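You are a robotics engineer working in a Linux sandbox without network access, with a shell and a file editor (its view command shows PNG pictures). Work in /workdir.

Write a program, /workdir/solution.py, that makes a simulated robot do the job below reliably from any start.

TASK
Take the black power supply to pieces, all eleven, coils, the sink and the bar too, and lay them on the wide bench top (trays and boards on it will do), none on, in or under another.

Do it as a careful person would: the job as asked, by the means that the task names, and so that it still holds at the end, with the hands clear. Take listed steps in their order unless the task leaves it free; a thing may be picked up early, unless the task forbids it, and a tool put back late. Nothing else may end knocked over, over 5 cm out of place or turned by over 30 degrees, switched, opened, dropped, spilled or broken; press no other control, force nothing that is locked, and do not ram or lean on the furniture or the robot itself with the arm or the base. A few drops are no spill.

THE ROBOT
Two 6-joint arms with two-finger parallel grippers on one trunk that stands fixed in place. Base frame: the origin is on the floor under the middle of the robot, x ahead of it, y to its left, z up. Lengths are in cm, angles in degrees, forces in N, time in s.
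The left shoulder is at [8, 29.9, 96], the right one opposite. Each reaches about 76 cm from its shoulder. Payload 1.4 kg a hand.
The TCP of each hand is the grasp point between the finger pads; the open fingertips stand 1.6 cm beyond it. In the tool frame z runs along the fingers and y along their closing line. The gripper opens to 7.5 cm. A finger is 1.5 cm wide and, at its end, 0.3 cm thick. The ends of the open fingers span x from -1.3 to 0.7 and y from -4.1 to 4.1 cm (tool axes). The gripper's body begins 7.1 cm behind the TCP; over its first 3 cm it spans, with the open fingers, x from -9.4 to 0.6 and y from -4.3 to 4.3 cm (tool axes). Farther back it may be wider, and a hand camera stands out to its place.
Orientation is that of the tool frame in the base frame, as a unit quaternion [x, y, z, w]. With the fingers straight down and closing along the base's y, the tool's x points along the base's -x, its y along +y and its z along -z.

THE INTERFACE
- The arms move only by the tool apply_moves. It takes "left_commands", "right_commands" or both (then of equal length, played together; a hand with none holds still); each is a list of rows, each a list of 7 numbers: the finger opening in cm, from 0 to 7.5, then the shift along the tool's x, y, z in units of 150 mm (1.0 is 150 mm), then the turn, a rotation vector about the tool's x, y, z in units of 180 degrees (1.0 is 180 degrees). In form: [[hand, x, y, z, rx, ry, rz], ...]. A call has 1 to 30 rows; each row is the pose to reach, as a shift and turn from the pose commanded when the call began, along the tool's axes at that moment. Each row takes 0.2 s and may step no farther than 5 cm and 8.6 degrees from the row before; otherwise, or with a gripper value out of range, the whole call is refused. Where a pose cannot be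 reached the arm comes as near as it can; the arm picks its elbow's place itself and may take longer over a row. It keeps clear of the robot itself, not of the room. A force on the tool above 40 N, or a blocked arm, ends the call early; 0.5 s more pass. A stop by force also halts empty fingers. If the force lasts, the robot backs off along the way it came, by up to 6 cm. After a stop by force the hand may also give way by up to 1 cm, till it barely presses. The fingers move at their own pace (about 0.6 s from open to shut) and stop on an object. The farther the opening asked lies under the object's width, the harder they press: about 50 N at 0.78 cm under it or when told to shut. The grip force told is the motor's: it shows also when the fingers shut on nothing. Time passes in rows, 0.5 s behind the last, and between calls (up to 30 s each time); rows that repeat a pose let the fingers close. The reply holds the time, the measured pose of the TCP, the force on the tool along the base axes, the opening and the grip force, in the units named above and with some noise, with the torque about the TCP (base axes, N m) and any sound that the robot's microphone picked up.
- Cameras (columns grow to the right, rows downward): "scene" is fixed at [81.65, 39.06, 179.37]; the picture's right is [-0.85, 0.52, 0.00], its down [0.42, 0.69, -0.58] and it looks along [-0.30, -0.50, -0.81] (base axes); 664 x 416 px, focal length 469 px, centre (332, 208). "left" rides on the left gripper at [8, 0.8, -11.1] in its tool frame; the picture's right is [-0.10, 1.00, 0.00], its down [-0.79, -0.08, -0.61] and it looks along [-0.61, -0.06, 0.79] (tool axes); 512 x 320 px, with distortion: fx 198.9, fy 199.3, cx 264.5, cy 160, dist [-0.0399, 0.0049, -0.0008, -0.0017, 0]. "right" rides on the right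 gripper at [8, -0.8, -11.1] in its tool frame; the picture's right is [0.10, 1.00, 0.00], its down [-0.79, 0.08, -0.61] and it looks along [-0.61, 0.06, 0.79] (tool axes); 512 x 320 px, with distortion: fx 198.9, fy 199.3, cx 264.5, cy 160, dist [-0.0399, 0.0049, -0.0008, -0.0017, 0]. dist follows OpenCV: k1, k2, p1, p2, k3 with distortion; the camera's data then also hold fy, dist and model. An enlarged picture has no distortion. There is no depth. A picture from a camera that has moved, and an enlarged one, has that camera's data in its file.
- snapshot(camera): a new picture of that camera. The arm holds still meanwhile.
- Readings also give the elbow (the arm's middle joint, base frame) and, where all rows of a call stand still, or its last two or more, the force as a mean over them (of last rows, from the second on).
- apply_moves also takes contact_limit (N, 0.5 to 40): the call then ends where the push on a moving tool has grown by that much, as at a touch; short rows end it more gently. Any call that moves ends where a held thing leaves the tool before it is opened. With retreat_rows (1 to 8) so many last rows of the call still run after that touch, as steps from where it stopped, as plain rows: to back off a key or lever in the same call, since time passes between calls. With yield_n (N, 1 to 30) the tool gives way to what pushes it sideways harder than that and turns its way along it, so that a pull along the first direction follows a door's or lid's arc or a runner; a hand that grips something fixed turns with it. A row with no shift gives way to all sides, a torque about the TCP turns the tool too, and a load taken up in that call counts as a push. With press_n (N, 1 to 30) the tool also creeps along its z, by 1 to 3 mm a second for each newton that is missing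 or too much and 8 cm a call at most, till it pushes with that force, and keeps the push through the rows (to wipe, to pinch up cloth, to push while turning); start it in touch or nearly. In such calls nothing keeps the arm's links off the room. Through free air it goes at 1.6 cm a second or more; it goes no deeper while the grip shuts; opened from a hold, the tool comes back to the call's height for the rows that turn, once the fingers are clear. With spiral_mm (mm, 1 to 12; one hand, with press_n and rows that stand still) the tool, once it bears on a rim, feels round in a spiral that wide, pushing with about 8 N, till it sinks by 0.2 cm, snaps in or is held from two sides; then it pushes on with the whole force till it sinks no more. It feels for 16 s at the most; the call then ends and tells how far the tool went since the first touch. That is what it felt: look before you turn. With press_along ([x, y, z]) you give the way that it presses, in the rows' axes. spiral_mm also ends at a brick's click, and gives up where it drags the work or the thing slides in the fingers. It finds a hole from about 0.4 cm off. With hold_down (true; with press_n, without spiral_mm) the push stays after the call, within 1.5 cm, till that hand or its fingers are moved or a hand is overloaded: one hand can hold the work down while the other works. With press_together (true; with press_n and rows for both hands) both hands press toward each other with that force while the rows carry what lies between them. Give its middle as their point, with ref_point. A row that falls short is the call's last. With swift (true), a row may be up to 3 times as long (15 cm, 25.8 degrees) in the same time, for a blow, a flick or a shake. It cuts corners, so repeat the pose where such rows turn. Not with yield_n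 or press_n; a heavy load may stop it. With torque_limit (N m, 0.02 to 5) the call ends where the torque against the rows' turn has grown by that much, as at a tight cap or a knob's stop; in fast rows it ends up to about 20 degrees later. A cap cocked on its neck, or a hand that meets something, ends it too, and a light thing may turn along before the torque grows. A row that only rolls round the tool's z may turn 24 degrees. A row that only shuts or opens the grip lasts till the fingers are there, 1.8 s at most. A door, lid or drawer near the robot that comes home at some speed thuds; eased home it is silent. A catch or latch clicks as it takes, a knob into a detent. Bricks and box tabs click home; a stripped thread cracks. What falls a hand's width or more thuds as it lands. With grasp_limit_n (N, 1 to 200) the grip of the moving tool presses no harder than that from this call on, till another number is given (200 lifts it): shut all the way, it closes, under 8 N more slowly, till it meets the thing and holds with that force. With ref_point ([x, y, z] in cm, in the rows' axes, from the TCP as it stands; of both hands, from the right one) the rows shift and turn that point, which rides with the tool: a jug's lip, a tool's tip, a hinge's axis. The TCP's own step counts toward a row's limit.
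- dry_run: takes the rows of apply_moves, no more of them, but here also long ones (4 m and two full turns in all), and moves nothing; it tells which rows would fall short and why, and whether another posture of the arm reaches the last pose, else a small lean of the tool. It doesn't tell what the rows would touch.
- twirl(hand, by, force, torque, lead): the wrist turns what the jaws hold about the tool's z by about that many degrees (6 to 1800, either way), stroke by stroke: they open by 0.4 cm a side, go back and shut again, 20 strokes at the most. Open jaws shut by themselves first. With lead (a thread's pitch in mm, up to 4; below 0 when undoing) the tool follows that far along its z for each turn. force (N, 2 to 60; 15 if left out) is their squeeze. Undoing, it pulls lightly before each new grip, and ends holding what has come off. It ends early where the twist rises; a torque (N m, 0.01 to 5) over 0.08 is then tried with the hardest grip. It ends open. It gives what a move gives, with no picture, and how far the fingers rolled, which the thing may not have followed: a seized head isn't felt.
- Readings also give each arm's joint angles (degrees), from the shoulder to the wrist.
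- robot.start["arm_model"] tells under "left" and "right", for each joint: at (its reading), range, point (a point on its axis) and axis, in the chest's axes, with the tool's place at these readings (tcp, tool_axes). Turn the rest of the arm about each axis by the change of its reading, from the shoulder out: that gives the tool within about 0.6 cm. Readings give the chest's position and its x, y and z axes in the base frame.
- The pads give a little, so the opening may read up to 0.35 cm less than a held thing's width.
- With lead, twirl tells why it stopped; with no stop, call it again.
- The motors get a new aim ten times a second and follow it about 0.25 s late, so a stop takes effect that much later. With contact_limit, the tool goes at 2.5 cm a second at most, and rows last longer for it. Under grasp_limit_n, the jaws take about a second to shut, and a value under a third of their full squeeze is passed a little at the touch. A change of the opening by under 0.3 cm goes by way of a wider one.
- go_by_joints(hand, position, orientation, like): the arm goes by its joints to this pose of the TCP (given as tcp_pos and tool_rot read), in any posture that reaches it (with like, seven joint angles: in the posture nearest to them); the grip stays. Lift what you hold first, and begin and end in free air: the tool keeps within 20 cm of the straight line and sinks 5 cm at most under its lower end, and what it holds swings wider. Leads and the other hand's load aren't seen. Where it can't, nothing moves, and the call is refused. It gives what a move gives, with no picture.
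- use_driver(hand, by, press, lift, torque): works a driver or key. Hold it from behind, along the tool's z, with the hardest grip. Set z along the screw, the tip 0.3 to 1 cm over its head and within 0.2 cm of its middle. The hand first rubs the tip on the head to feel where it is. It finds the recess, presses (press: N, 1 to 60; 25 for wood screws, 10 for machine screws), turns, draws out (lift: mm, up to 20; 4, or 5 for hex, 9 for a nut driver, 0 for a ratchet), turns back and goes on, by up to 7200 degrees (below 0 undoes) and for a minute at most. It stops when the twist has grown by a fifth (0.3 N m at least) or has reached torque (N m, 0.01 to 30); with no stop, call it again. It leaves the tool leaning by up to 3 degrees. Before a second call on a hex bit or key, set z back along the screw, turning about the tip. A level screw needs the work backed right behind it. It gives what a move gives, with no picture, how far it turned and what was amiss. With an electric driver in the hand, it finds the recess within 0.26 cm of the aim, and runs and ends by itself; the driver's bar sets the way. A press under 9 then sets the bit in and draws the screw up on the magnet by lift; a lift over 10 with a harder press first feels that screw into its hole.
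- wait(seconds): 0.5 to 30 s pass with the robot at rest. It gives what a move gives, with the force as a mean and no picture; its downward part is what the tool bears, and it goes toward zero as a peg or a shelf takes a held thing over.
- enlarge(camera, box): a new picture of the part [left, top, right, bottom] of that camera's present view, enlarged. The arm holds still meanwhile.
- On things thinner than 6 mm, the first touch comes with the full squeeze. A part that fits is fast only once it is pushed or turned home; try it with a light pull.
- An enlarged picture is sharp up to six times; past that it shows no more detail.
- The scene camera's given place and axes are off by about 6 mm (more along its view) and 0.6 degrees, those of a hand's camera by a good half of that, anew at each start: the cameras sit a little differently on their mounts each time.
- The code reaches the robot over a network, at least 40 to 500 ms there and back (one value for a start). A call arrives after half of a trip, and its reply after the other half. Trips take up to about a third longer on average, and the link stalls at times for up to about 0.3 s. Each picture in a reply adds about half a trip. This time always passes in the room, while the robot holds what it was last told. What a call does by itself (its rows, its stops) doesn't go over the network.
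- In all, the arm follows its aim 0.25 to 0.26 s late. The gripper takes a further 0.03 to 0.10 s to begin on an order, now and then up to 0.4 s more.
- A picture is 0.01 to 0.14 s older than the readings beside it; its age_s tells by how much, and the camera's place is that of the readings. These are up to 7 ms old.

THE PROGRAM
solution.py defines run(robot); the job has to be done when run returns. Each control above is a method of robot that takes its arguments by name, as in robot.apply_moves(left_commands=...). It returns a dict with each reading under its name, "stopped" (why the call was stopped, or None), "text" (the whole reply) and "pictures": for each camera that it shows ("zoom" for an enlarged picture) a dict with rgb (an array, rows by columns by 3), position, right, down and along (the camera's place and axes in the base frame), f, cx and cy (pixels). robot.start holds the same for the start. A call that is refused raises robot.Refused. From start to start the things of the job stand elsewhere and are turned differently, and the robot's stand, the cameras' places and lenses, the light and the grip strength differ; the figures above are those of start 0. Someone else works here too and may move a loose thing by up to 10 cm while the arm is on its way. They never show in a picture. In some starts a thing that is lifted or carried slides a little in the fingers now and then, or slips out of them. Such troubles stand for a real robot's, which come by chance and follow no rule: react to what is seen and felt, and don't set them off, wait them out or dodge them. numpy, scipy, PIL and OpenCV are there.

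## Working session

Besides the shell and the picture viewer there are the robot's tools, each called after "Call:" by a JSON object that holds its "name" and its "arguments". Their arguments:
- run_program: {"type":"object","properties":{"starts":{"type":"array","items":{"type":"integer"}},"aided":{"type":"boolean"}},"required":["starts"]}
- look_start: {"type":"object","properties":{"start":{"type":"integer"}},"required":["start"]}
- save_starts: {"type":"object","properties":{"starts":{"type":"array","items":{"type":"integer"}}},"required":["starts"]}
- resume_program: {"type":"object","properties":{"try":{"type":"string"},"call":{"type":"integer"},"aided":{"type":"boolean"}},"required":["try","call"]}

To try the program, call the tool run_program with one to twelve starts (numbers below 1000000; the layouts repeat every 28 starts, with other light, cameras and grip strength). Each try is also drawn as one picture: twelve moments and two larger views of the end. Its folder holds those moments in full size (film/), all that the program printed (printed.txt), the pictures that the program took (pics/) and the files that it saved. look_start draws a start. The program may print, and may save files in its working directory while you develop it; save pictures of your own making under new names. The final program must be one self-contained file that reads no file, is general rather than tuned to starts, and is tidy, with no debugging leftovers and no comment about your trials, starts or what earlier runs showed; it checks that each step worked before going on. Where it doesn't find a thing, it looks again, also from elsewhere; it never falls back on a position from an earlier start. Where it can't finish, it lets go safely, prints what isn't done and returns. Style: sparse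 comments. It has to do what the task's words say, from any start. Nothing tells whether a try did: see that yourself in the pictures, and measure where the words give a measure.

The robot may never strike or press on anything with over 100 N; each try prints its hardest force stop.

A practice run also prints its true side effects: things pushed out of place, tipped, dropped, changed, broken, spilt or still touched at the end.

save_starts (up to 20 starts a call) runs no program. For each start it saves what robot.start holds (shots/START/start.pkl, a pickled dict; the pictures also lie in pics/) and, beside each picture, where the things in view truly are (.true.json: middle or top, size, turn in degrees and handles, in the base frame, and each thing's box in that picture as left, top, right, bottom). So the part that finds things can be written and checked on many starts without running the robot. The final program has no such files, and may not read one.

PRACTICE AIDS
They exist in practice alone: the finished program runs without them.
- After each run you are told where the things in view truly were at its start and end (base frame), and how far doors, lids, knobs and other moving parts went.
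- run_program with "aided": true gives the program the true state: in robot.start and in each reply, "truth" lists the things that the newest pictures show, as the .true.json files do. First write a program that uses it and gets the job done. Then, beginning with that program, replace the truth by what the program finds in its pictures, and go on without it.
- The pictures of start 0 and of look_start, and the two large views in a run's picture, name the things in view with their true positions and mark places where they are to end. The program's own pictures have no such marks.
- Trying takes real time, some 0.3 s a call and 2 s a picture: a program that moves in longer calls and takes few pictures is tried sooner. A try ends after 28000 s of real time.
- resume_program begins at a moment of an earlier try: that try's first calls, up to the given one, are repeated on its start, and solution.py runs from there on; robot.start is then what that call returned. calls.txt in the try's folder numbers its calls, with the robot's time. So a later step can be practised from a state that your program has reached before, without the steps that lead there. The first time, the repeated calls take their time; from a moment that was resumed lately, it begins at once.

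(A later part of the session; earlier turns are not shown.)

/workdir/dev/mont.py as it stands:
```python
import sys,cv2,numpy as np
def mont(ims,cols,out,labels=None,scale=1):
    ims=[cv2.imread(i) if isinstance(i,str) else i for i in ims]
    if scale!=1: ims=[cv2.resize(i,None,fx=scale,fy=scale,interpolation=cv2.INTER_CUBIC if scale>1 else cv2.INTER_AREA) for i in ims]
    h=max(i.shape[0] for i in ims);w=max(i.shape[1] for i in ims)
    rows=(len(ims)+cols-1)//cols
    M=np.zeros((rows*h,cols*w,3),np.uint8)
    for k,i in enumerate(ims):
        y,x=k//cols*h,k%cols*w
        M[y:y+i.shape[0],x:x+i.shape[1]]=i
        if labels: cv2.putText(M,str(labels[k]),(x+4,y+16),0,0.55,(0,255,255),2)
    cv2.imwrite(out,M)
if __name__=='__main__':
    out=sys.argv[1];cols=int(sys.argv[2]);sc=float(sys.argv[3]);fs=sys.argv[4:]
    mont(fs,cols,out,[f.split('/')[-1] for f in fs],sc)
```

Call:
{"name": "run_program", "arguments": {"starts": [0], "aided": true}}

```text
start 0: the program ran to its end; ended at 11 s after 11 calls; force stops 0; side effects: none; picture: runs/004_start0/film.png
truly, at the start (base frame, cm): wide bench top top [55.0, -7.0, 76.0], turned -90.0 degrees; black supply chassis middle [49.2, 18.3, 80.1], turned -46.0 degrees; supply circuit board middle [50.6, 19.7, 78.7], turned -46.0 degrees; dusty supply fan middle [43.1, 16.6, 80.2], turned -46.0 degrees; black supply hood middle [49.2, 18.3, 81.4], turned -46.0 degrees; brass hood screw middle [50.1, 26.2, 84.9], turned -46.0 degrees; brass hood screw middle [48.2, 10.4, 84.9], turned -46.0 degrees; dust brush middle [65.0, 28.0, 76.8], turned -86.0 degrees; thumb screw middle [69.2, 10.0, 84.9], turned -90.0 degrees
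truly, at the end (base frame, cm): wide bench top top [55.0, -7.0, 76.0], turned -90.0 degrees; black supply chassis middle [49.2, 18.3, 80.1], turned -46.0 degrees; supply circuit board middle [50.6, 19.7, 78.7], turned -46.0 degrees; dusty supply fan middle [43.1, 16.6, 80.2], turned -46.0 degrees; black supply hood middle [49.2, 18.3, 81.4], turned -46.0 degrees; brass hood screw middle [50.1, 26.2, 84.9], turned -46.0 degrees; brass hood screw middle [48.2, 10.4, 84.9], turned -46.0 degrees; dust brush middle [65.0, 28.0, 76.8], turned -86.0 degrees; thumb screw middle [69.2, 10.0, 84.9], turned -90.0 degrees; scrap scale tare button middle [65.4, 46.0, 77.9], slid to -0.0 (shut 0.0, open 0.2); sleeved loom middle [73.9, 29.6, 76.8]; mended supply connector middle [72.5, 36.0, 76.5], turned 0.0 degrees; start bridge middle [72.5, 38.0, 76.5], turned 0.0 degrees; sponge middle [74.2, 17.3, 77.6]; supply rocker switch middle [77.4, 26.6, 80.6], turned to -11.0 degrees (shut -11.0, open 11.0); supply fan wheel middle [79.3, 33.9, 80.3], turned to 0.0 degrees (shut 0.0, open 360.0)
truly, parts that move: supply fan wheel turns from 0 (shut) to 360 (open) degrees: 0 at the start, 0 to 0 on the way, 0 at the end; scrap scale tare button slides from 0 (shut) to 2 (open) mm: -0 at the start, -0 to -0 on the way, -0 at the end; supply rocker switch turns from -11 (shut) to 11 (open) degrees: -11 at the start, -11 to -11 on the way, -11 at the end
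2,  0.69, -0.58]), 'along': array([-0.3 , -0.5 , -0.81]), 'f': 1772.7, 'cx': 37.0, 'cy': -310.1, 'age_s': 0.1, 'rgb': (416, 664, 3)}
[{'name': 'wide bench top', 'top': [55.0, -7.0, 76.0], 'size': [124.0, 38.0], 'yaw': -90.0}, {'name': 'black supply chassis', 'centre': [49.2, 18.3, 80.1], 'size': [14.5, 14.0, 8.3], 'yaw': -46.0, 'tilt': 0, 'foot_top_z': [76.0, 84.3]}, {'name': 'supply circuit board', 'centre': [50.6, 19.7, 78.7], 'size': [13.6, 6.8, 3.8], 'yaw': -46.0, 'tilt': 0, 'foot_top_z': [76.8, 80.6]}, {'name': 'dusty supply fan', 'centre': [43.1, 16.6, 80.2], 'size': [8.0, 2.5, 8.0], 'yaw': -46.0, 'tilt': 0, 'foot_top_z': [76.2, 84.2]}, {'name': 'black supply hood', 'centre': [49.2, 18.3, 81.4], 'size': [15.0, 14.0, 10.3], 'yaw': -46.0, 'tilt': 0, 'foot_top_z': [76.3, 86.6]}, {'name': 'brass hood screw', 'centre': [50.1, 26.2, 84.9], 'size': [1.3, 1.3, 2.2], 'yaw': -46.0, 'tilt': 0, 'foot_top_z': [83.8, 86.0]}, {'name': 'brass hood screw', 'centre': [48.2, 10.4, 84.9], 'size': [1.3, 1.3, 2.2], 'yaw': -46.0, 'tilt': 0, 'foot_top_z': [83.8, 86.0]}, {'name': 'dust brush', 'centre': [65.0, 28.0, 76.8], 'size': [22.0, 5.1, 1.7], 'yaw': -86.0, 'tilt': 0, 'foot_top_z': [76.0, 77.7], 'handles': [[64.6, 34.4, 76.8]]}, {'name': 'thumb screw', 'centre': [69.2, 10.0, 84.9], 'size': [1.2, 1.2, 1.8], 'yaw': -90.0, 'tilt': 0, 'foot_top_z': [84.0, 85.8]}, {'name': 'scrap scale tare button', 'centre': [65.4, 46.0, 77.9], 'handles': [[65.4, 46.0, 78.1]], 'moves': 'slides', 'axis': [0.0, 0.0, -1.0], 'now': -0.0, 'shut_open': [0.0, 0.2]}, {'name': 'sleeved loom', 'centre': [73.9, 29.6, 76.8], 'corners': [[78.0, 26.6, 77.5], [72.5, 35.0, 76.5], [72.5, 35.0, 76.5], [74.9, 26.7, 77.0]], 'top_z': 77.5}, {'name': 'mended supply connector', 'centre': [72.5, 36.0, 76.5], 'size': [5.2, 1.0, 2.0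], 'yaw': 0.0, 'tilt': 90, 'foot_top_z': [76.0, 77.0]}, {'name': 'start bridge', 'centre': [72.5, 38.0, 76.5], 'size': [5.2, 1.0, 2.0], 'yaw': 0.0, 'tilt': 90, 'foot_top_z': [76.0, 77.0]}, {'name': 'sponge', 'centre': [74.2, 17.3, 77.6], 'corners': [[78.8, 14.5, 78.9], [78.6, 20.4, 76.3], [69.6, 20.1, 76.3], [69.8, 14.1, 77.7]], 'top_z': 79.2}, {'name': 'supply rocker switch', 'centre': [77.4, 26.6, 80.6], 'moves': 'turns', 'axis': [0.0, -1.0, 0.0], 'pivot': [77.6, 26.6, 80.6], 'now': -11.0, 'shut_open': [-11.0, 11.0]}, {'name': 'supply fan wheel', 'centre': [79.3, 33.9, 80.3], 'moves': 'turns', 'axis': [1.0, 0.0, 0.0], 'pivot': [79.5, 33.9, 80.3], 'now': 0.0, 'shut_open': [0.0, 360.0]}]
```

```bash
cd /workdir; ls -R runs/004_start0; cut -c1-600 runs/004_start0/printed.txt; cat runs/004_start0/calls.txt | cut -c1-300
```

```text
runs/004_start0:
calls.txt
film
film.png
pics
printed.txt
solution.py

runs/004_start0/film:
00_0s.png
01_0s.png
02_0s.png
03_7s.png
04_7s.png
05_7s.png
06_7s.png
07_7s.png
08_7s.png
09_11s.png
10_11s.png
11_11s.png

runs/004_start0/pics:
000_left.json
000_left.png
000_right.json
000_right.png
000_scene.json
000_scene.png
003_left.json
003_left.png
004_zoom.json
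004_zoom.png
007_left.json
007_left.png
008_zoom.json
008_zoom.png
010_left.json
010_left.png
011_zoom.json
011_zoom.png
012_zoom.json
012_zoom.png
<class 'list'> [{'name': 'wide bench top', 'top': [55.0, -7.0, 76.0], 'size': [124.0, 38.0], 'yaw': -90.0}, {'name': 'black supply chassis', 'centre': [49.2, 18.3, 80.1], 'size': [14.5, 14.0, 8.3], 'yaw': -46.0, 'tilt': 0, 'foot_top_z': [76.0, 84.3]}, {'name': 'supply circuit board', 'centre': [50.6, 19.7, 78.7], 'size': [13.6, 6.8, 3.8], 'yaw': -46.0, 'tilt': 0, 'foot_top_z': [76.8, 80.6]}, {'name': 'dusty supply fan', 'centre': [43.1, 16.6, 80.2], 'size': [8.0, 2.5, 8.0], 'yaw': -46.0, 'tilt': 0, 'foot_top_z': [76.2, 84.2]}, {'name': 'black supply hood', 'centre': [49.2, 18.3, 81.4], 'size':
['Refused', 'start']
t 2.9 cmd [ 25. -35. 100.] err [-0.05 -0.14  0.05] [-0.69 -0.23 -0.  ] F [-0.1, 0.4, -0.2] w 7.49 J [-12.0, -7.6, 0.0, 106.9, 80.1, 90.5, -12.2]
time: 2.9
left_tcp_pos: [33.21, 28.67, 99.31]
left_tool_rot: [0.0, 1.0, -0.003, 0.001]
left_ft_force: [-0.8, -0.2, 0.2]
left_wrist_torque: [-0.02, 0.02, 0.01]
left_grip_width: 7.51
left_grip_force: 0.0
left_joint angles: [2.2, 9.6, 0.0, 91.2, 79.1, 89.7, 2.2]
left_elbow: [12.3, 29.6, 121.89]
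right_tcp_pos: [24.95, -35.14, 100.05]
right_tool_rot: [-0.002, 1.0, -0.006, 0.004]
right_ft_force: [-0.1, 0.4, -0.2]
right_wrist_torque: [-0.06, -0.03, -0.01]
right_grip_width: 7.49
right_grip_force: 0.1
right_joint angles: [-12.0, -7.6, 0.0, 106.9, 80.1, 90.5, -12.2]
right_elbow: [4.49, -29.65, 122.34]
right joints allow a turn about the tool's z of: [140.0, -110.0]
chest position: [0.01, -0.01, 96.01]
chest axes: [[1.0, 0.0, 0.0], [0.0, 1.0, 0.0], [0.0, 0.0, 1.0]]
dict_keys(['stopped', 'text', 'time', 'left_tcp_pos', 'left_tool_rot', 'left_ft_force', 'left_wrist_torque', 'left_grip_width', 'left_grip_force', 'left_joint angles', 'left_elbow', 'right_tcp_pos', 'right_tool_rot', 'right_ft_force', 'right_wrist_torque', 'right_grip_width', 'right_grip_force', 'right_joint angles', 'right_elbow', "right joints allow a turn about the tool's z of", 'chest position', 'chest axes', 'truth', 'pictures']) dict_keys([])
t 4.2 cmd [ 45.2  18.3 102. ] err [-9.44  8.2  -2.17] [ -0.14 -19.96  -0.09] F [-1.4, 0.9, -1.2] w 7.51 J [5.6, 20.7, 0.0, 76.9, 87.4, 89.4, 5.5]
time: 4.2
left_tcp_pos: [35.76, 26.5, 99.83]
left_tool_rot: [0.001, 0.999, -0.001, -0.044]
left_ft_force: [-1.4, 0.9, -1.2]
left_wrist_torque: [0.02, -0.01, -0.01]
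left_grip_width: 7.51
left_grip_force: 0.1
left_joint angles: [5.6, 20.7, 0.0, 76.9, 87.4, 89.4, 5.5]
left_elbow: [17.17, 28.97, 120.88]
left hand out of reach, approached as far as the arm can: row 2 (row 2: joint 4 at its end (1 is at the shoulder); short by 1.8 cm and 3.0 degrees)
right_tcp_pos: [24.96, -35.14, 100.05]
right_tool_rot: [-0.002, 1.0, -0.005, 0.004]
right_ft_force: [-0.8, 0.1, -0.9]
right_wrist_torque: [-0.02, -0.01, -0.01]
right_grip_width: 7.49
right_grip_force: 0.0
right_joint angles: [-12.0, -7.6, 0.0, 106.9, 80.1, 90.5, -12.2]
right_elbow: [4.49, -29.65, 122.34]
left joints allow a turn about the tool's z of: [130.0, -110.0]
chest position: [0.01, -0.01, 96.01]
chest axes: [[1.0, 0.0, 0.0], [0.0, 1.0, 0.0], [0.0, 0.0, 1.0]]
taken dict_keys(['stopped', 'text', 'taken', 'truth', 'pictures'])
3.15 times; it has an f, cx and cy of its own {'position': array([ 28.77,  27.35, 111.59]), 'right': array([ 0.1 ,  0.99, -0.01]), 'down': array([ 0.84, -0.08,  0.54]), 'along': array([ 0.54, -0.06, -0.84]), 'f': 626.7, 'cx': 237.2, 'cy': 319.8, 'age_s': 0.03, 'rgb': (320, 512, 3)}
t 7.0 cmd [51.2 18.3 98. ] err [-8.38  8.04  0.15] [ -0.46 -19.45   0.12] F [2.3, 0.0, 1.8] w 7.51 J [5.7, 13.0, 0.0, 89.6, 58.1, 91.5, 5.6]
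1.84 times; it has an f, cx and cy of its own {'position': array([ 31.57,  27.25, 105.89]), 'right': array([0.09, 1.  , 0.02]), 'down': array([ 0.54, -0.07,  0.84]), 'along': array([ 0.84, -0.06, -0.54]), 'f': 366.2, 'cx': 254.1, 'cy': 245.3, 'age_s': 0.043, 'rgb': (320, 512, 3)}
t 9.7 cmd [51.2 18.3 98. ] err [-8.37  8.01  0.02] [ -0.36 -19.52   0.04] F [0.1, -0.2, -0.1] w 7.51 J [7.2, -7.7, 0.0, 120.3, 23.1, 94.7, 5.4]
0.93 times; it has an f, cx and cy of its own {'position': array([ 29.38,  27.21, 100.3 ]), 'right': array([0.07, 1.  , 0.06]), 'down': array([ 0.13, -0.07,  0.99]), 'along': array([ 0.99, -0.06, -0.14]), 'f': 184.4, 'cx': 262.5, 'cy': 159.3, 'age_s': 0.032, 'rgb': (320, 512, 3)}
3.78 times; it has an f, cx and cy of its own {'position': array([ 81.65,  39.06, 179.37]), 'right': array([-0.85,  0.52,  0.  ]), 'down': array([ 0.42,  0.69, -0.58]), 'along': array([-0.3 , -0.5 , -0.81]), 'f': 1772.7, 'cx': 37.0, 'cy': -310.1, 'age_s': 0.1, 'rgb': (416, 664, 3)}
[{'name': 'wide bench top', 'top': [55.0, -7.0, 76.0], 'size': [124.0, 38.0], 'yaw': -90.0}, {'name': 'black supply chassis', 'centre': [49.2, 18.3, 80.1], 'size': [14.5, 14.0, 8.3], 'yaw': -46.0, 'tilt': 0, 'foot_top_z': [76.0, 84.3]}, {'name': 'supply circuit board', 'centre': [50.6, 19.7, 78.7], 'size': [13.6, 6.8, 3.8], 'yaw': -46.0, 'tilt': 0, 'foot_top_z': [76.8, 80.6]}, {'name': 'dusty supply fan', 'centre': [43.1, 16.6, 80.2], 'size': [8.0, 2.5, 8.0], 'yaw': -46.0, 'tilt': 0, 'foot_top_z': [76.2, 84.2]}, {'name': 'black supply hood', 'centre': [49.2, 18.3, 81.4], 'size': [15.0, 14.0, 1
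1 2.9 s apply_moves
2 4.2 s apply_moves
3 4.5 s snapshot
4 5.0 s enlarge
5 7.0 s apply_moves
6 7.3 s snapshot
7 7.7 s enlarge
8 9.7 s apply_moves
9 10.1 s snapshot
10 10.5 s enlarge
11 11.0 s enlarge
```

View /workdir/runs/004_start0/film.png

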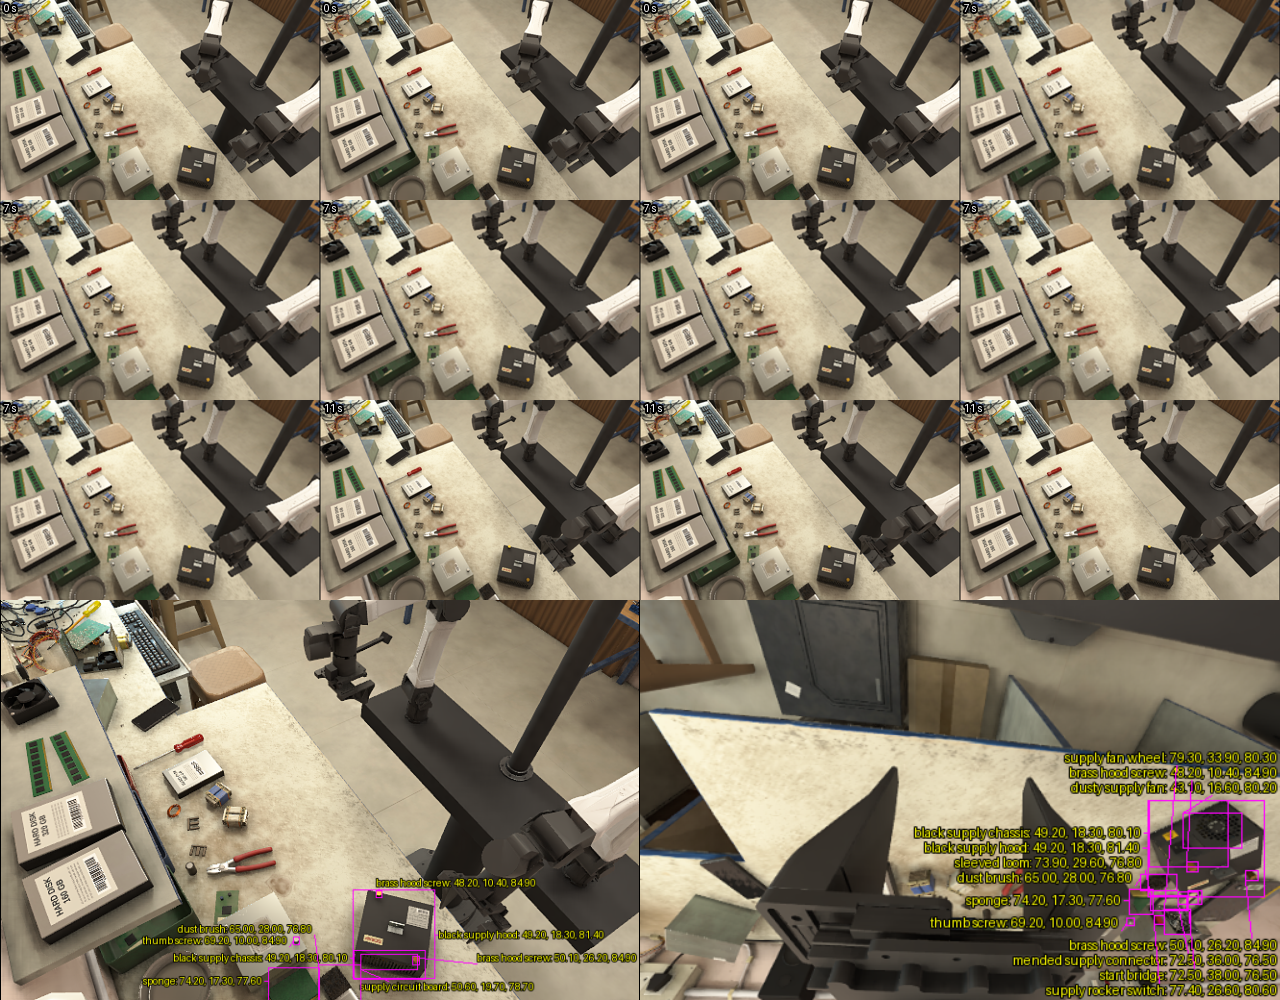

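```bash
cd /workdir; cat > dev/kin.py <<'E'
import numpy as np, pickle
from scipy.spatial.transform import Rotation as Rot
np.set_printoptions(precision=2,suppress=True,linewidth=200)
J=[0,1,3,4,5,6]
def rodr(a,t):
    K=np.array([[0,-a[2],a[1]],[a[2],0,-a[0]],[-a[1],a[0],0]])
    return np.eye(3)+np.sin(t)*K+(1-np.cos(t))*K@K
class Kin:
    def __init__(s,start,side):
        m=start['arm_model'][side]
        s.at=np.array(m['at'])[J];s.rng=np.array(m['range'])[J]
        s.pt=np.array(m['point'])[J]+start['chest position'];s.ax=np.array(m['axis'])[J]
        s.ax/=np.linalg.norm(s.ax,axis=1)[:,None]
        s.tcp=np.array(m['tcp'])+start['chest position'];s.R=np.array(m['tool_axes']).T
    def fk(s,q):
        R=np.eye(3);t=np.zeros(3);P=[];A=[]
        for k in range(6):
            p=R@s.pt[k]+t;a=R@s.ax[k];P.append(p);A.append(a)
            M=rodr(a,np.radians(q[k]-s.at[k]));R=M@R;t=M@(t-p)+p
        return R@s.tcp+t,R@s.R,np.array(P),np.array(A)
    def ik(s,p,R,q=None):
        q=np.array(s.at if q is None else q,float)
        for _ in range(40):
            pp,RR,P,A=s.fk(q)
            e=np.r_[p-pp,20*Rot.from_matrix(R@RR.T).as_rotvec()]
            if np.linalg.norm(e)<0.01: break
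            Jm=np.vstack([np.cross(A,pp-P).T,20*A.T])
            d=Jm.T@np.linalg.solve(Jm@Jm.T+0.5*np.eye(6),e)
            d*=min(1,0.4/np.abs(d).max());q+=np.degrees(d)
        m=np.minimum(q-s.rng[:,0],s.rng[:,1]-q)
        return q,(m.min() if np.linalg.norm(e)<0.05 else -99)
def down(yaw,pitch=0,roll=0):
    return (Rot.from_euler('z',yaw,degrees=True)*Rot.from_euler('y',180,degrees=True)*Rot.from_euler('y',pitch,degrees=True)*Rot.from_euler('x',roll,degrees=True)).as_matrix()
if __name__=='__main__':
    st=pickle.load(open('shots/0/start.pkl','rb'))
    K=Kin(st,'left')
    print(K.fk([5.6, 20.7, 76.9, 87.4, 89.4, 5.5])[:2])
    for x in (15,20,25,30,35,40,45,50,55,60,65,70):
        zs=[z for z in np.arange(70,115,1.) if K.ik(np.array([x,30,z]),down(0))[1]>1]
        print(x,(min(zs),max(zs)) if zs else None,K.ik(np.array([x,30,85]),down(0))[0],K.ik(np.array([x,30,77]),down(0))[0])
E
python3 dev/kin.py
```

```text
(array([35.75, 26.47, 99.86]), array([[-1.  ,  0.  , -0.09],
       [ 0.  ,  1.  , -0.  ],
       [ 0.09, -0.  , -1.  ]]))
15 (np.float64(70.0), np.float64(99.0)) [ -0.06 -25.62 154.68  50.93  90.    -0.05] [ -0.06  -4.64 165.96  18.67  90.    -0.05]
20 (np.float64(70.0), np.float64(101.0)) [ -0.04 -11.63 145.97  45.65  90.    -0.03] [ -0.04   6.02 155.05  18.92  90.    -0.03]
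25 (np.float64(70.0), np.float64(102.0)) [ -0.04   0.02 135.76  44.21  90.    -0.02] [ -0.04  14.72 143.43  21.84  90.    -0.02]
30 (np.float64(70.0), np.float64(103.0)) [ -0.03  10.35 124.28  45.36  90.    -0.02] [ -0.03  22.7  131.09  26.2   90.    -0.02]
35 (np.float64(70.0), np.float64(102.0)) [ -0.03  20.11 111.45  48.43  90.    -0.01] [ -0.03  30.57 117.77  31.65  90.    -0.01]
40 (np.float64(70.0), np.float64(100.0)) [-0.02 29.92 96.83 53.23 90.   -0.01] [ -0.02  38.78 103.05  38.16  90.    -0.01]
45 (np.float64(70.0), np.float64(97.0)) [-0.02 40.55 79.41 60.03 90.   -0.01] [-0.02 47.89 86.04 46.06 90.   -0.01]
50 (np.float64(70.0), np.float64(91.0)) [-0.02 53.78 55.83 70.37 90.   -0.01] [-0.02 59.08 64.47 56.44 90.   -0.01]
55 (np.float64(70.0), np.float64(77.0)) [-0.02 77.91  9.24 92.47 90.   -0.01] [-0.02 84.25 14.09 81.63 90.   -0.01]
60 None [-0.02 79.21  8.45 90.05 90.   -0.  ] [-0.02 83.47 16.13 77.72 90.   -0.  ]
65 None [-0.01 81.09  6.37 88.93 90.   -0.  ] [-0.01 85.15 12.65 73.94 90.   -0.  ]
70 None [-0.01 82.5   4.87 87.86 89.99  0.  ] [-0.01 86.77 10.25 75.9  90.    0.  ]
```

```bash
cd /workdir; cat > dev/lib0.py <<'E'
import numpy as np, cv2, pickle, time
from scipy.spatial.transform import Rotation as Rot
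np.set_printoptions(precision=2,suppress=True,linewidth=200)
E
sed -n '/^J=/,/^if __name__/p' dev/kin.py | grep -v '^if __name__' >> dev/lib0.py
cat >> dev/lib0.py <<'E'
class Arm:
    def __init__(s,robot,side,model=None):
        s.robot=robot;s.side=side;s.r=robot.start
        s.K=Kin(robot.start if 'arm_model' in robot.start else model,side)
        s.p,s.R=s.meas();s.g=min(7.5,s.r[side+'_grip_width'])
    def meas(s):
        return np.array(s.r[s.side+'_tcp_pos']),Rot.from_quat(s.r[s.side+'_tool_rot']).as_matrix()
    def q(s): return np.array(s.r[s.side+'_joint angles'])[J]
    def log(s,tag=''):
        mp,mR=s.meas()
        print(tag,'t',s.r['time'],'cmd',s.p,'err',mp-s.p,np.degrees(Rot.from_matrix(mR@s.R.T).as_rotvec()),'F',s.r[s.side+'_ft_force'],'T',s.r[s.side+'_wrist_torque'],'w',s.r[s.side+'_grip_width'],s.r[s.side+'_grip_force'],'J',s.q())
        for l in s.r['text'].split('\n'):
            if not l.startswith(('left_','right_','time','chest','left joints','right joints')): print('   >>',l)
    def go(s,p=None,R=None,g=None,step=3.0,rstep=8.0,hold=1,**kw):
        p=s.p if p is None else np.array(p,float);R=s.R if R is None else R;g=s.g if g is None else g
        rv=Rot.from_matrix(s.R.T@R).as_rotvec()
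        n=max(1,int(np.ceil(max(np.linalg.norm(p-s.p)/step,np.degrees(np.linalg.norm(rv))/rstep))))
        P=[(s.p+(p-s.p)*k/n,s.R@Rot.from_rotvec(rv*k/n).as_matrix()) for k in range(1,n+1)]
        P+=[P[-1]]*hold
        while P:
            c,P=P[:20],P[20:]
            rows=[[g,*(s.R.T@(a-s.p)/15),*(Rot.from_matrix(s.R.T@b).as_rotvec()/np.pi)] for a,b in c]
            s.r=s.robot.apply_moves(**{s.side+'_commands':[[float(v) for v in r] for r in rows]},**kw)
            s.p,s.R=c[-1];s.g=g
            if s.r['stopped'] or 'out of reach' in s.r['text']:
                s.log('STOP '+str(s.r['stopped']));s.p,s.R=s.meas();return s.r
        s.log()
        return s.r
    def cam(s):
        sg=1 if s.side=='left' else -1
        c=np.array([8,0.8*sg,-11.1]);A=np.array([[-.1*sg,.995,0],[-.786,-.075*sg,-.613],[-.61,-.063*sg,.789]])
        return c,A
    def zoom(s,pt,half):
        p,R=s.meas();c,A=s.cam()
        v=A@(R.T@(np.array(pt)-p)-c);u=199*v[:2]/v[2]+[264.5,160];h=199*half/v[2]
        h=max(h,27)
        b=[int(max(0,u[0]-1.6*h)),int(max(0,u[1]-h)),int(min(512,u[0]+1.6*h)),int(min(320,u[1]+h))]
        return s.robot.enlarge(camera=s.side,box=b)
def find(r,name):
    return [t for t in r['truth'] if t['name']==name]
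E
cat dev/lib0.py > solution.py; cat >> solution.py <<'E'
def run(robot):
    h=find(robot.start,'black supply hood')[0]
    c=np.array(h['centre']);top=c+[0,0,3]
    L=Arm(robot,'left');Rr=Arm(robot,'right')
    r=Rr.go([25,-35,100])
    def shoot(A):
        robot.snapshot(camera=A.side);A.zoom(top,11)
    L.go([c[0]+2,c[1],98],down(-20,0));shoot(L)
    L.go([c[0]+8,c[1],96],down(0,0));shoot(L)
    for d in ([0,0,1],[5.5,5.5,0],[-5.5,-5.5,0],[-5.5,5.5,0],[5.5,-5.5,0]): L.zoom(top+d,3)
    L.go([c[0]-8,c[1],92],down(0,-10));shoot(L)
    L.go([c[0],c[1]+12,92],down(-90,-10));shoot(L)
    L.go([c[0],c[1]+20,98],down(0,0))
    r=Rr.go([c[0],c[1]-14,92],down(80,-10));shoot(Rr)
    r=Rr.go([c[0],c[1]-30,95],down(20,0));
    r=Rr.go([48,-30,88],down(0,-15));robot.snapshot(camera='right');Rr.zoom([55.6,-29.7,77.8],6)
E
```

```text
(no output)
```

Call:
{"name": "run_program", "arguments": {"starts": [26], "aided": true}}

```text
start 26: the program crashed; ended at 11 s after 10 calls; force stops 0; side effects: none; picture: runs/005_start26/film.png
truly, at the start (base frame, cm): wide bench top top [45.0, -7.0, 76.0], turned -90.0 degrees; black supply chassis middle [37.7, 15.7, 80.1], turned -88.0 degrees; dusty supply fan middle [32.1, 18.5, 80.2], turned -88.0 degrees; black supply hood middle [37.7, 15.7, 81.4], turned -88.0 degrees; brass hood screw middle [43.7, 21.0, 84.9], turned -88.0 degrees; brass hood screw middle [31.7, 10.5, 84.9], turned -88.0 degrees; dust brush middle [55.0, 28.0, 76.8], turned -86.0 degrees; thumb screw middle [59.2, 10.0, 84.9], turned -90.0 degrees; sponge middle [64.5, 18.0, 77.6]; sleeved loom middle [63.9, 29.6, 76.8]; scrap scale tare button middle [55.4, 46.0, 77.9], slid to -0.0 (shut 0.0, open 0.2); supply rocker switch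 middle [67.4, 26.6, 80.6], turned to -11.0 degrees (shut -11.0, open 11.0); mended supply connector middle [62.5, 36.0, 76.5], turned 0.0 degrees; supply hood middle [65.0, 5.0, 80.4], turned -90.0 degrees; start bridge middle [62.5, 38.0, 76.5], turned 0.0 degrees; dead supply board middle [64.5, 5.0, 79.2], turned -90.0 degrees
truly, at the end (base frame, cm): wide bench top top [45.0, -7.0, 76.0], turned -90.0 degrees; black supply chassis middle [37.7, 15.7, 80.1], turned -88.0 degrees; dusty supply fan middle [32.1, 18.5, 80.2], turned -88.0 degrees; black supply hood middle [37.7, 15.7, 81.4], turned -88.0 degrees; brass hood screw middle [43.7, 21.0, 84.9], turned -88.0 degrees; brass hood screw middle [31.7, 10.5, 84.9], turned -88.0 degrees; thumb screw middle [59.2, 10.0, 84.9], turned -90.0 degrees; dust brush middle [55.0, 28.0, 76.8], turned -86.0 degrees; supply hood middle [65.0, 5.0, 80.4], turned -90.0 degrees; sponge middle [64.5, 18.0, 77.6]; dead supply board middle [64.5, 5.0, 79.2], turned -90.0 degrees; supply rocker switch middle [67.4, 26.6, 80.6], turned to -11.0 degrees (shut -11.0, open 11.0); dead power supply middle [64.5, 5.0, 80.1], turned -90.0 degrees; sleeved loom middle [63.9, 29.6, 76.8]; mended supply connector middle [62.5, 36.0, 76.5], turned 0.0 degrees; supply fan wheel middle [69.3, 33.9, 80.3], turned to 0.0 degrees (shut 0.0, open 360.0)
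truly, parts that move: scrap scale tare button slides from 0 (shut) to 2 (open) mm: -0 at the start, -0 to -0 on the way, -0 at the end; supply rocker switch turns from -11 (shut) to 11 (open) degrees: -11 at the start, -11 to -11 on the way, -11 at the end; supply fan wheel turns from 0 (shut) to 360 (open) degrees: 0 at the start, 0 to 0 on the way, 0 at the end
 t 3.0 cmd [ 25. -35. 100.] err [-0.05 -0.13 -0.01] [-0.57 -0.12 -0.11] F [-1.0, 1.2, -1.2] T [-0.03, 0.0, -0.03] w 7.5 0.0 J [-12.   -7.  106.7  80.4  90.4 -12.1]
 t 5.0 cmd [39.7 15.7 98. ] err [-0.06  0.11 -0.01] [-0.36 -0.05  0.42] F [-1.3, 0.7, -0.6] T [-0.03, -0.03, 0.05] w 7.53 0.0 J [22.4 31.6 64.  84.1 89.7  2.8]
STOP None t 7.8 cmd [45.7 15.7 96. ] err [-0.54 -0.47  0.39] [-1.15 -3.78 -5.96] F [-2.0, 1.2, -1.0] T [-0.05, -0.12, 0.01] w 7.53 0.0 J [19.3 42.4 49.6 84.1 90.  13.4]
   >> left hand out of reach, approached as far as the arm can: row 3 (row 3: joint 4 at its end (1 is at the shoulder); short by 1.8 cm and 5.0 degrees)
Traceback (most recent call last):
  File "solution.py", line 83, in run
    for d in ([0,0,1],[5.5,5.5,0],[-5.5,-5.5,0],[-5.5,5.5,0],[5.5,-5.5,0]): L.zoom(top+d,3)
                                                                            ~~~~~~^^^^^^^^^
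  File "solution.py", line 71, in zoom
    return s.robot.enlarge(camera=s.side,box=b)
           ~~~~~~~~~~~~~~~^^^^^^^^^^^^^^^^^^^^^
Refused: -29 is not a number from 0 to 320
```

```bash
cd /workdir; python3 dev/mont.py viz/a.png 2 1.5 runs/005_start26/pics/0[01][1-9]_*.png
```

```text
(no output)
```

View /workdir/viz/a.png

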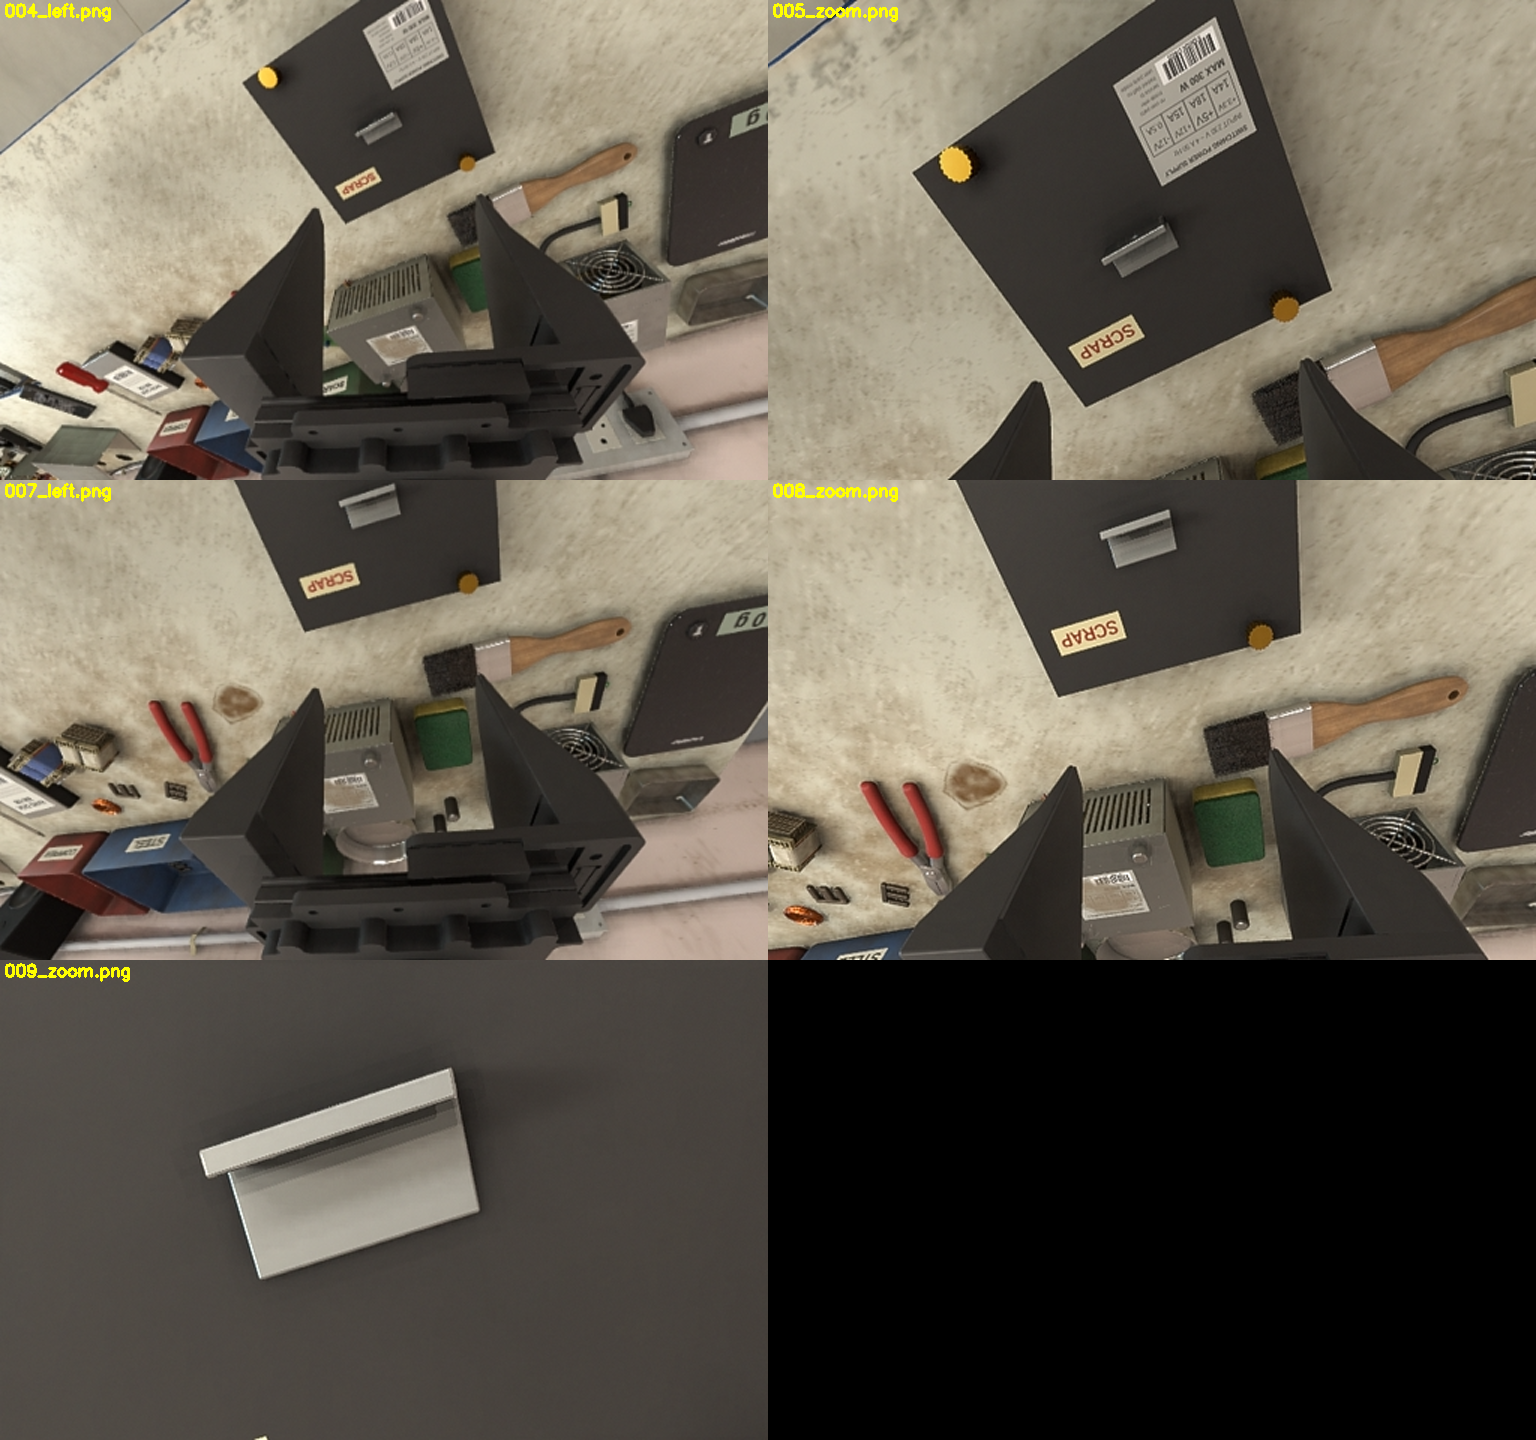

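```bash
cd /workdir; cat >> dev/lib0.py <<'E'
def camgeo(side):
    sg=1 if side=='left' else -1
    return np.array([8,0.8*sg,-11.1]),np.array([[-.1*sg,.995,0],[-.786,-.075*sg,-.613],[-.61,-.063*sg,.789]])
def pathok(A,p,R):
    q=A.q();rv=Rot.from_matrix(A.R.T@R).as_rotvec()
    for k in np.linspace(0,1,8)[1:]:
        q,m=A.K.ik(A.p+(p-A.p)*k,A.R@Rot.from_rotvec(rv*k).as_matrix(),q)
        if m<2: return False
    return True
LOG=[]
def rec(A,r,tag=''):
    pic=list(r['pictures'].values())[0]
    LOG.append(dict(side=A.side,tag=tag,pic=pic,r={k:v for k,v in A.r.items() if k not in('pictures',)},cmd=(A.p,A.R),truth=r.get('truth')))
def dump(robot):
    pickle.dump(dict(log=LOG,start={k:v for k,v in robot.start.items()}),open('log.pkl','wb'))
E
python3 - <<'E'
s=open('/workdir/dev/lib0.py').read()
s=s.replace("""        b=[int(max(0,u[0]-1.6*h)),int(max(0,u[1]-h)),int(min(512,u[0]+1.6*h)),int(min(320,u[1]+h))]""","""        h=min(h,160);u=np.clip(u,[1.6*h,h],[512-1.6*h,320-h])
        b=[int(max(0,u[0]-1.6*h)),int(max(0,u[1]-h)),int(min(512,u[0]+1.6*h)),int(min(320,u[1]+h))]""")
open('/workdir/dev/lib0.py','w').write(s)
E
cat dev/lib0.py > dev/calrun.py; cat >> dev/calrun.py <<'E'
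def run(robot):
    h=find(robot.start,'black supply hood')[0]
    c=np.array(h['centre']);top=c+[0,0,3]
    rng=np.random.default_rng(1)
    L=Arm(robot,'left');Rr=Arm(robot,'right')
    Rr.go([25,-35,100])
    for A in (L,Rr):
        n=0;tries=0
        cc,CA=camgeo(A.side)
        while n<24 and tries<6000:
            tries+=1
            p=np.array([c[0]+rng.uniform(-14,10),c[1]+rng.uniform(-18,18),rng.uniform(90.5,103)])
            R=down(rng.uniform(-110,110),rng.uniform(-30,12),rng.uniform(-15,15))
            v=CA@(R.T@(top-p)-cc);u=199*v[:2]/v[2]+[264.5,160]
            if not(170<u[0]<360 and 55<u[1]<105): continue
            if (p+R@[-9.4,0,-7])[2]<92: continue
            if not pathok(A,p,R): continue
            A.go(p,R,hold=2);n+=1
            rec(A,A.zoom(top,12.5),'z')
            if n%6==0: rec(A,robot.snapshot(camera=A.side),'s')
        for g in (7.5,4,2,0):
            A.go(g=g,hold=4);rec(A,robot.enlarge(camera=A.side,box=[160,80,384,220]),'f%g'%g)
        A.go(g=7.5)
        A.go([A.p[0]*.5+12,A.p[1],98],down(-30 if A is L else 30,-10))
        A.go([25,35 if A is L else -35,100],down(0))
    dump(robot)
E
cp dev/calrun.py solution.py
```

```text
(no output)
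```

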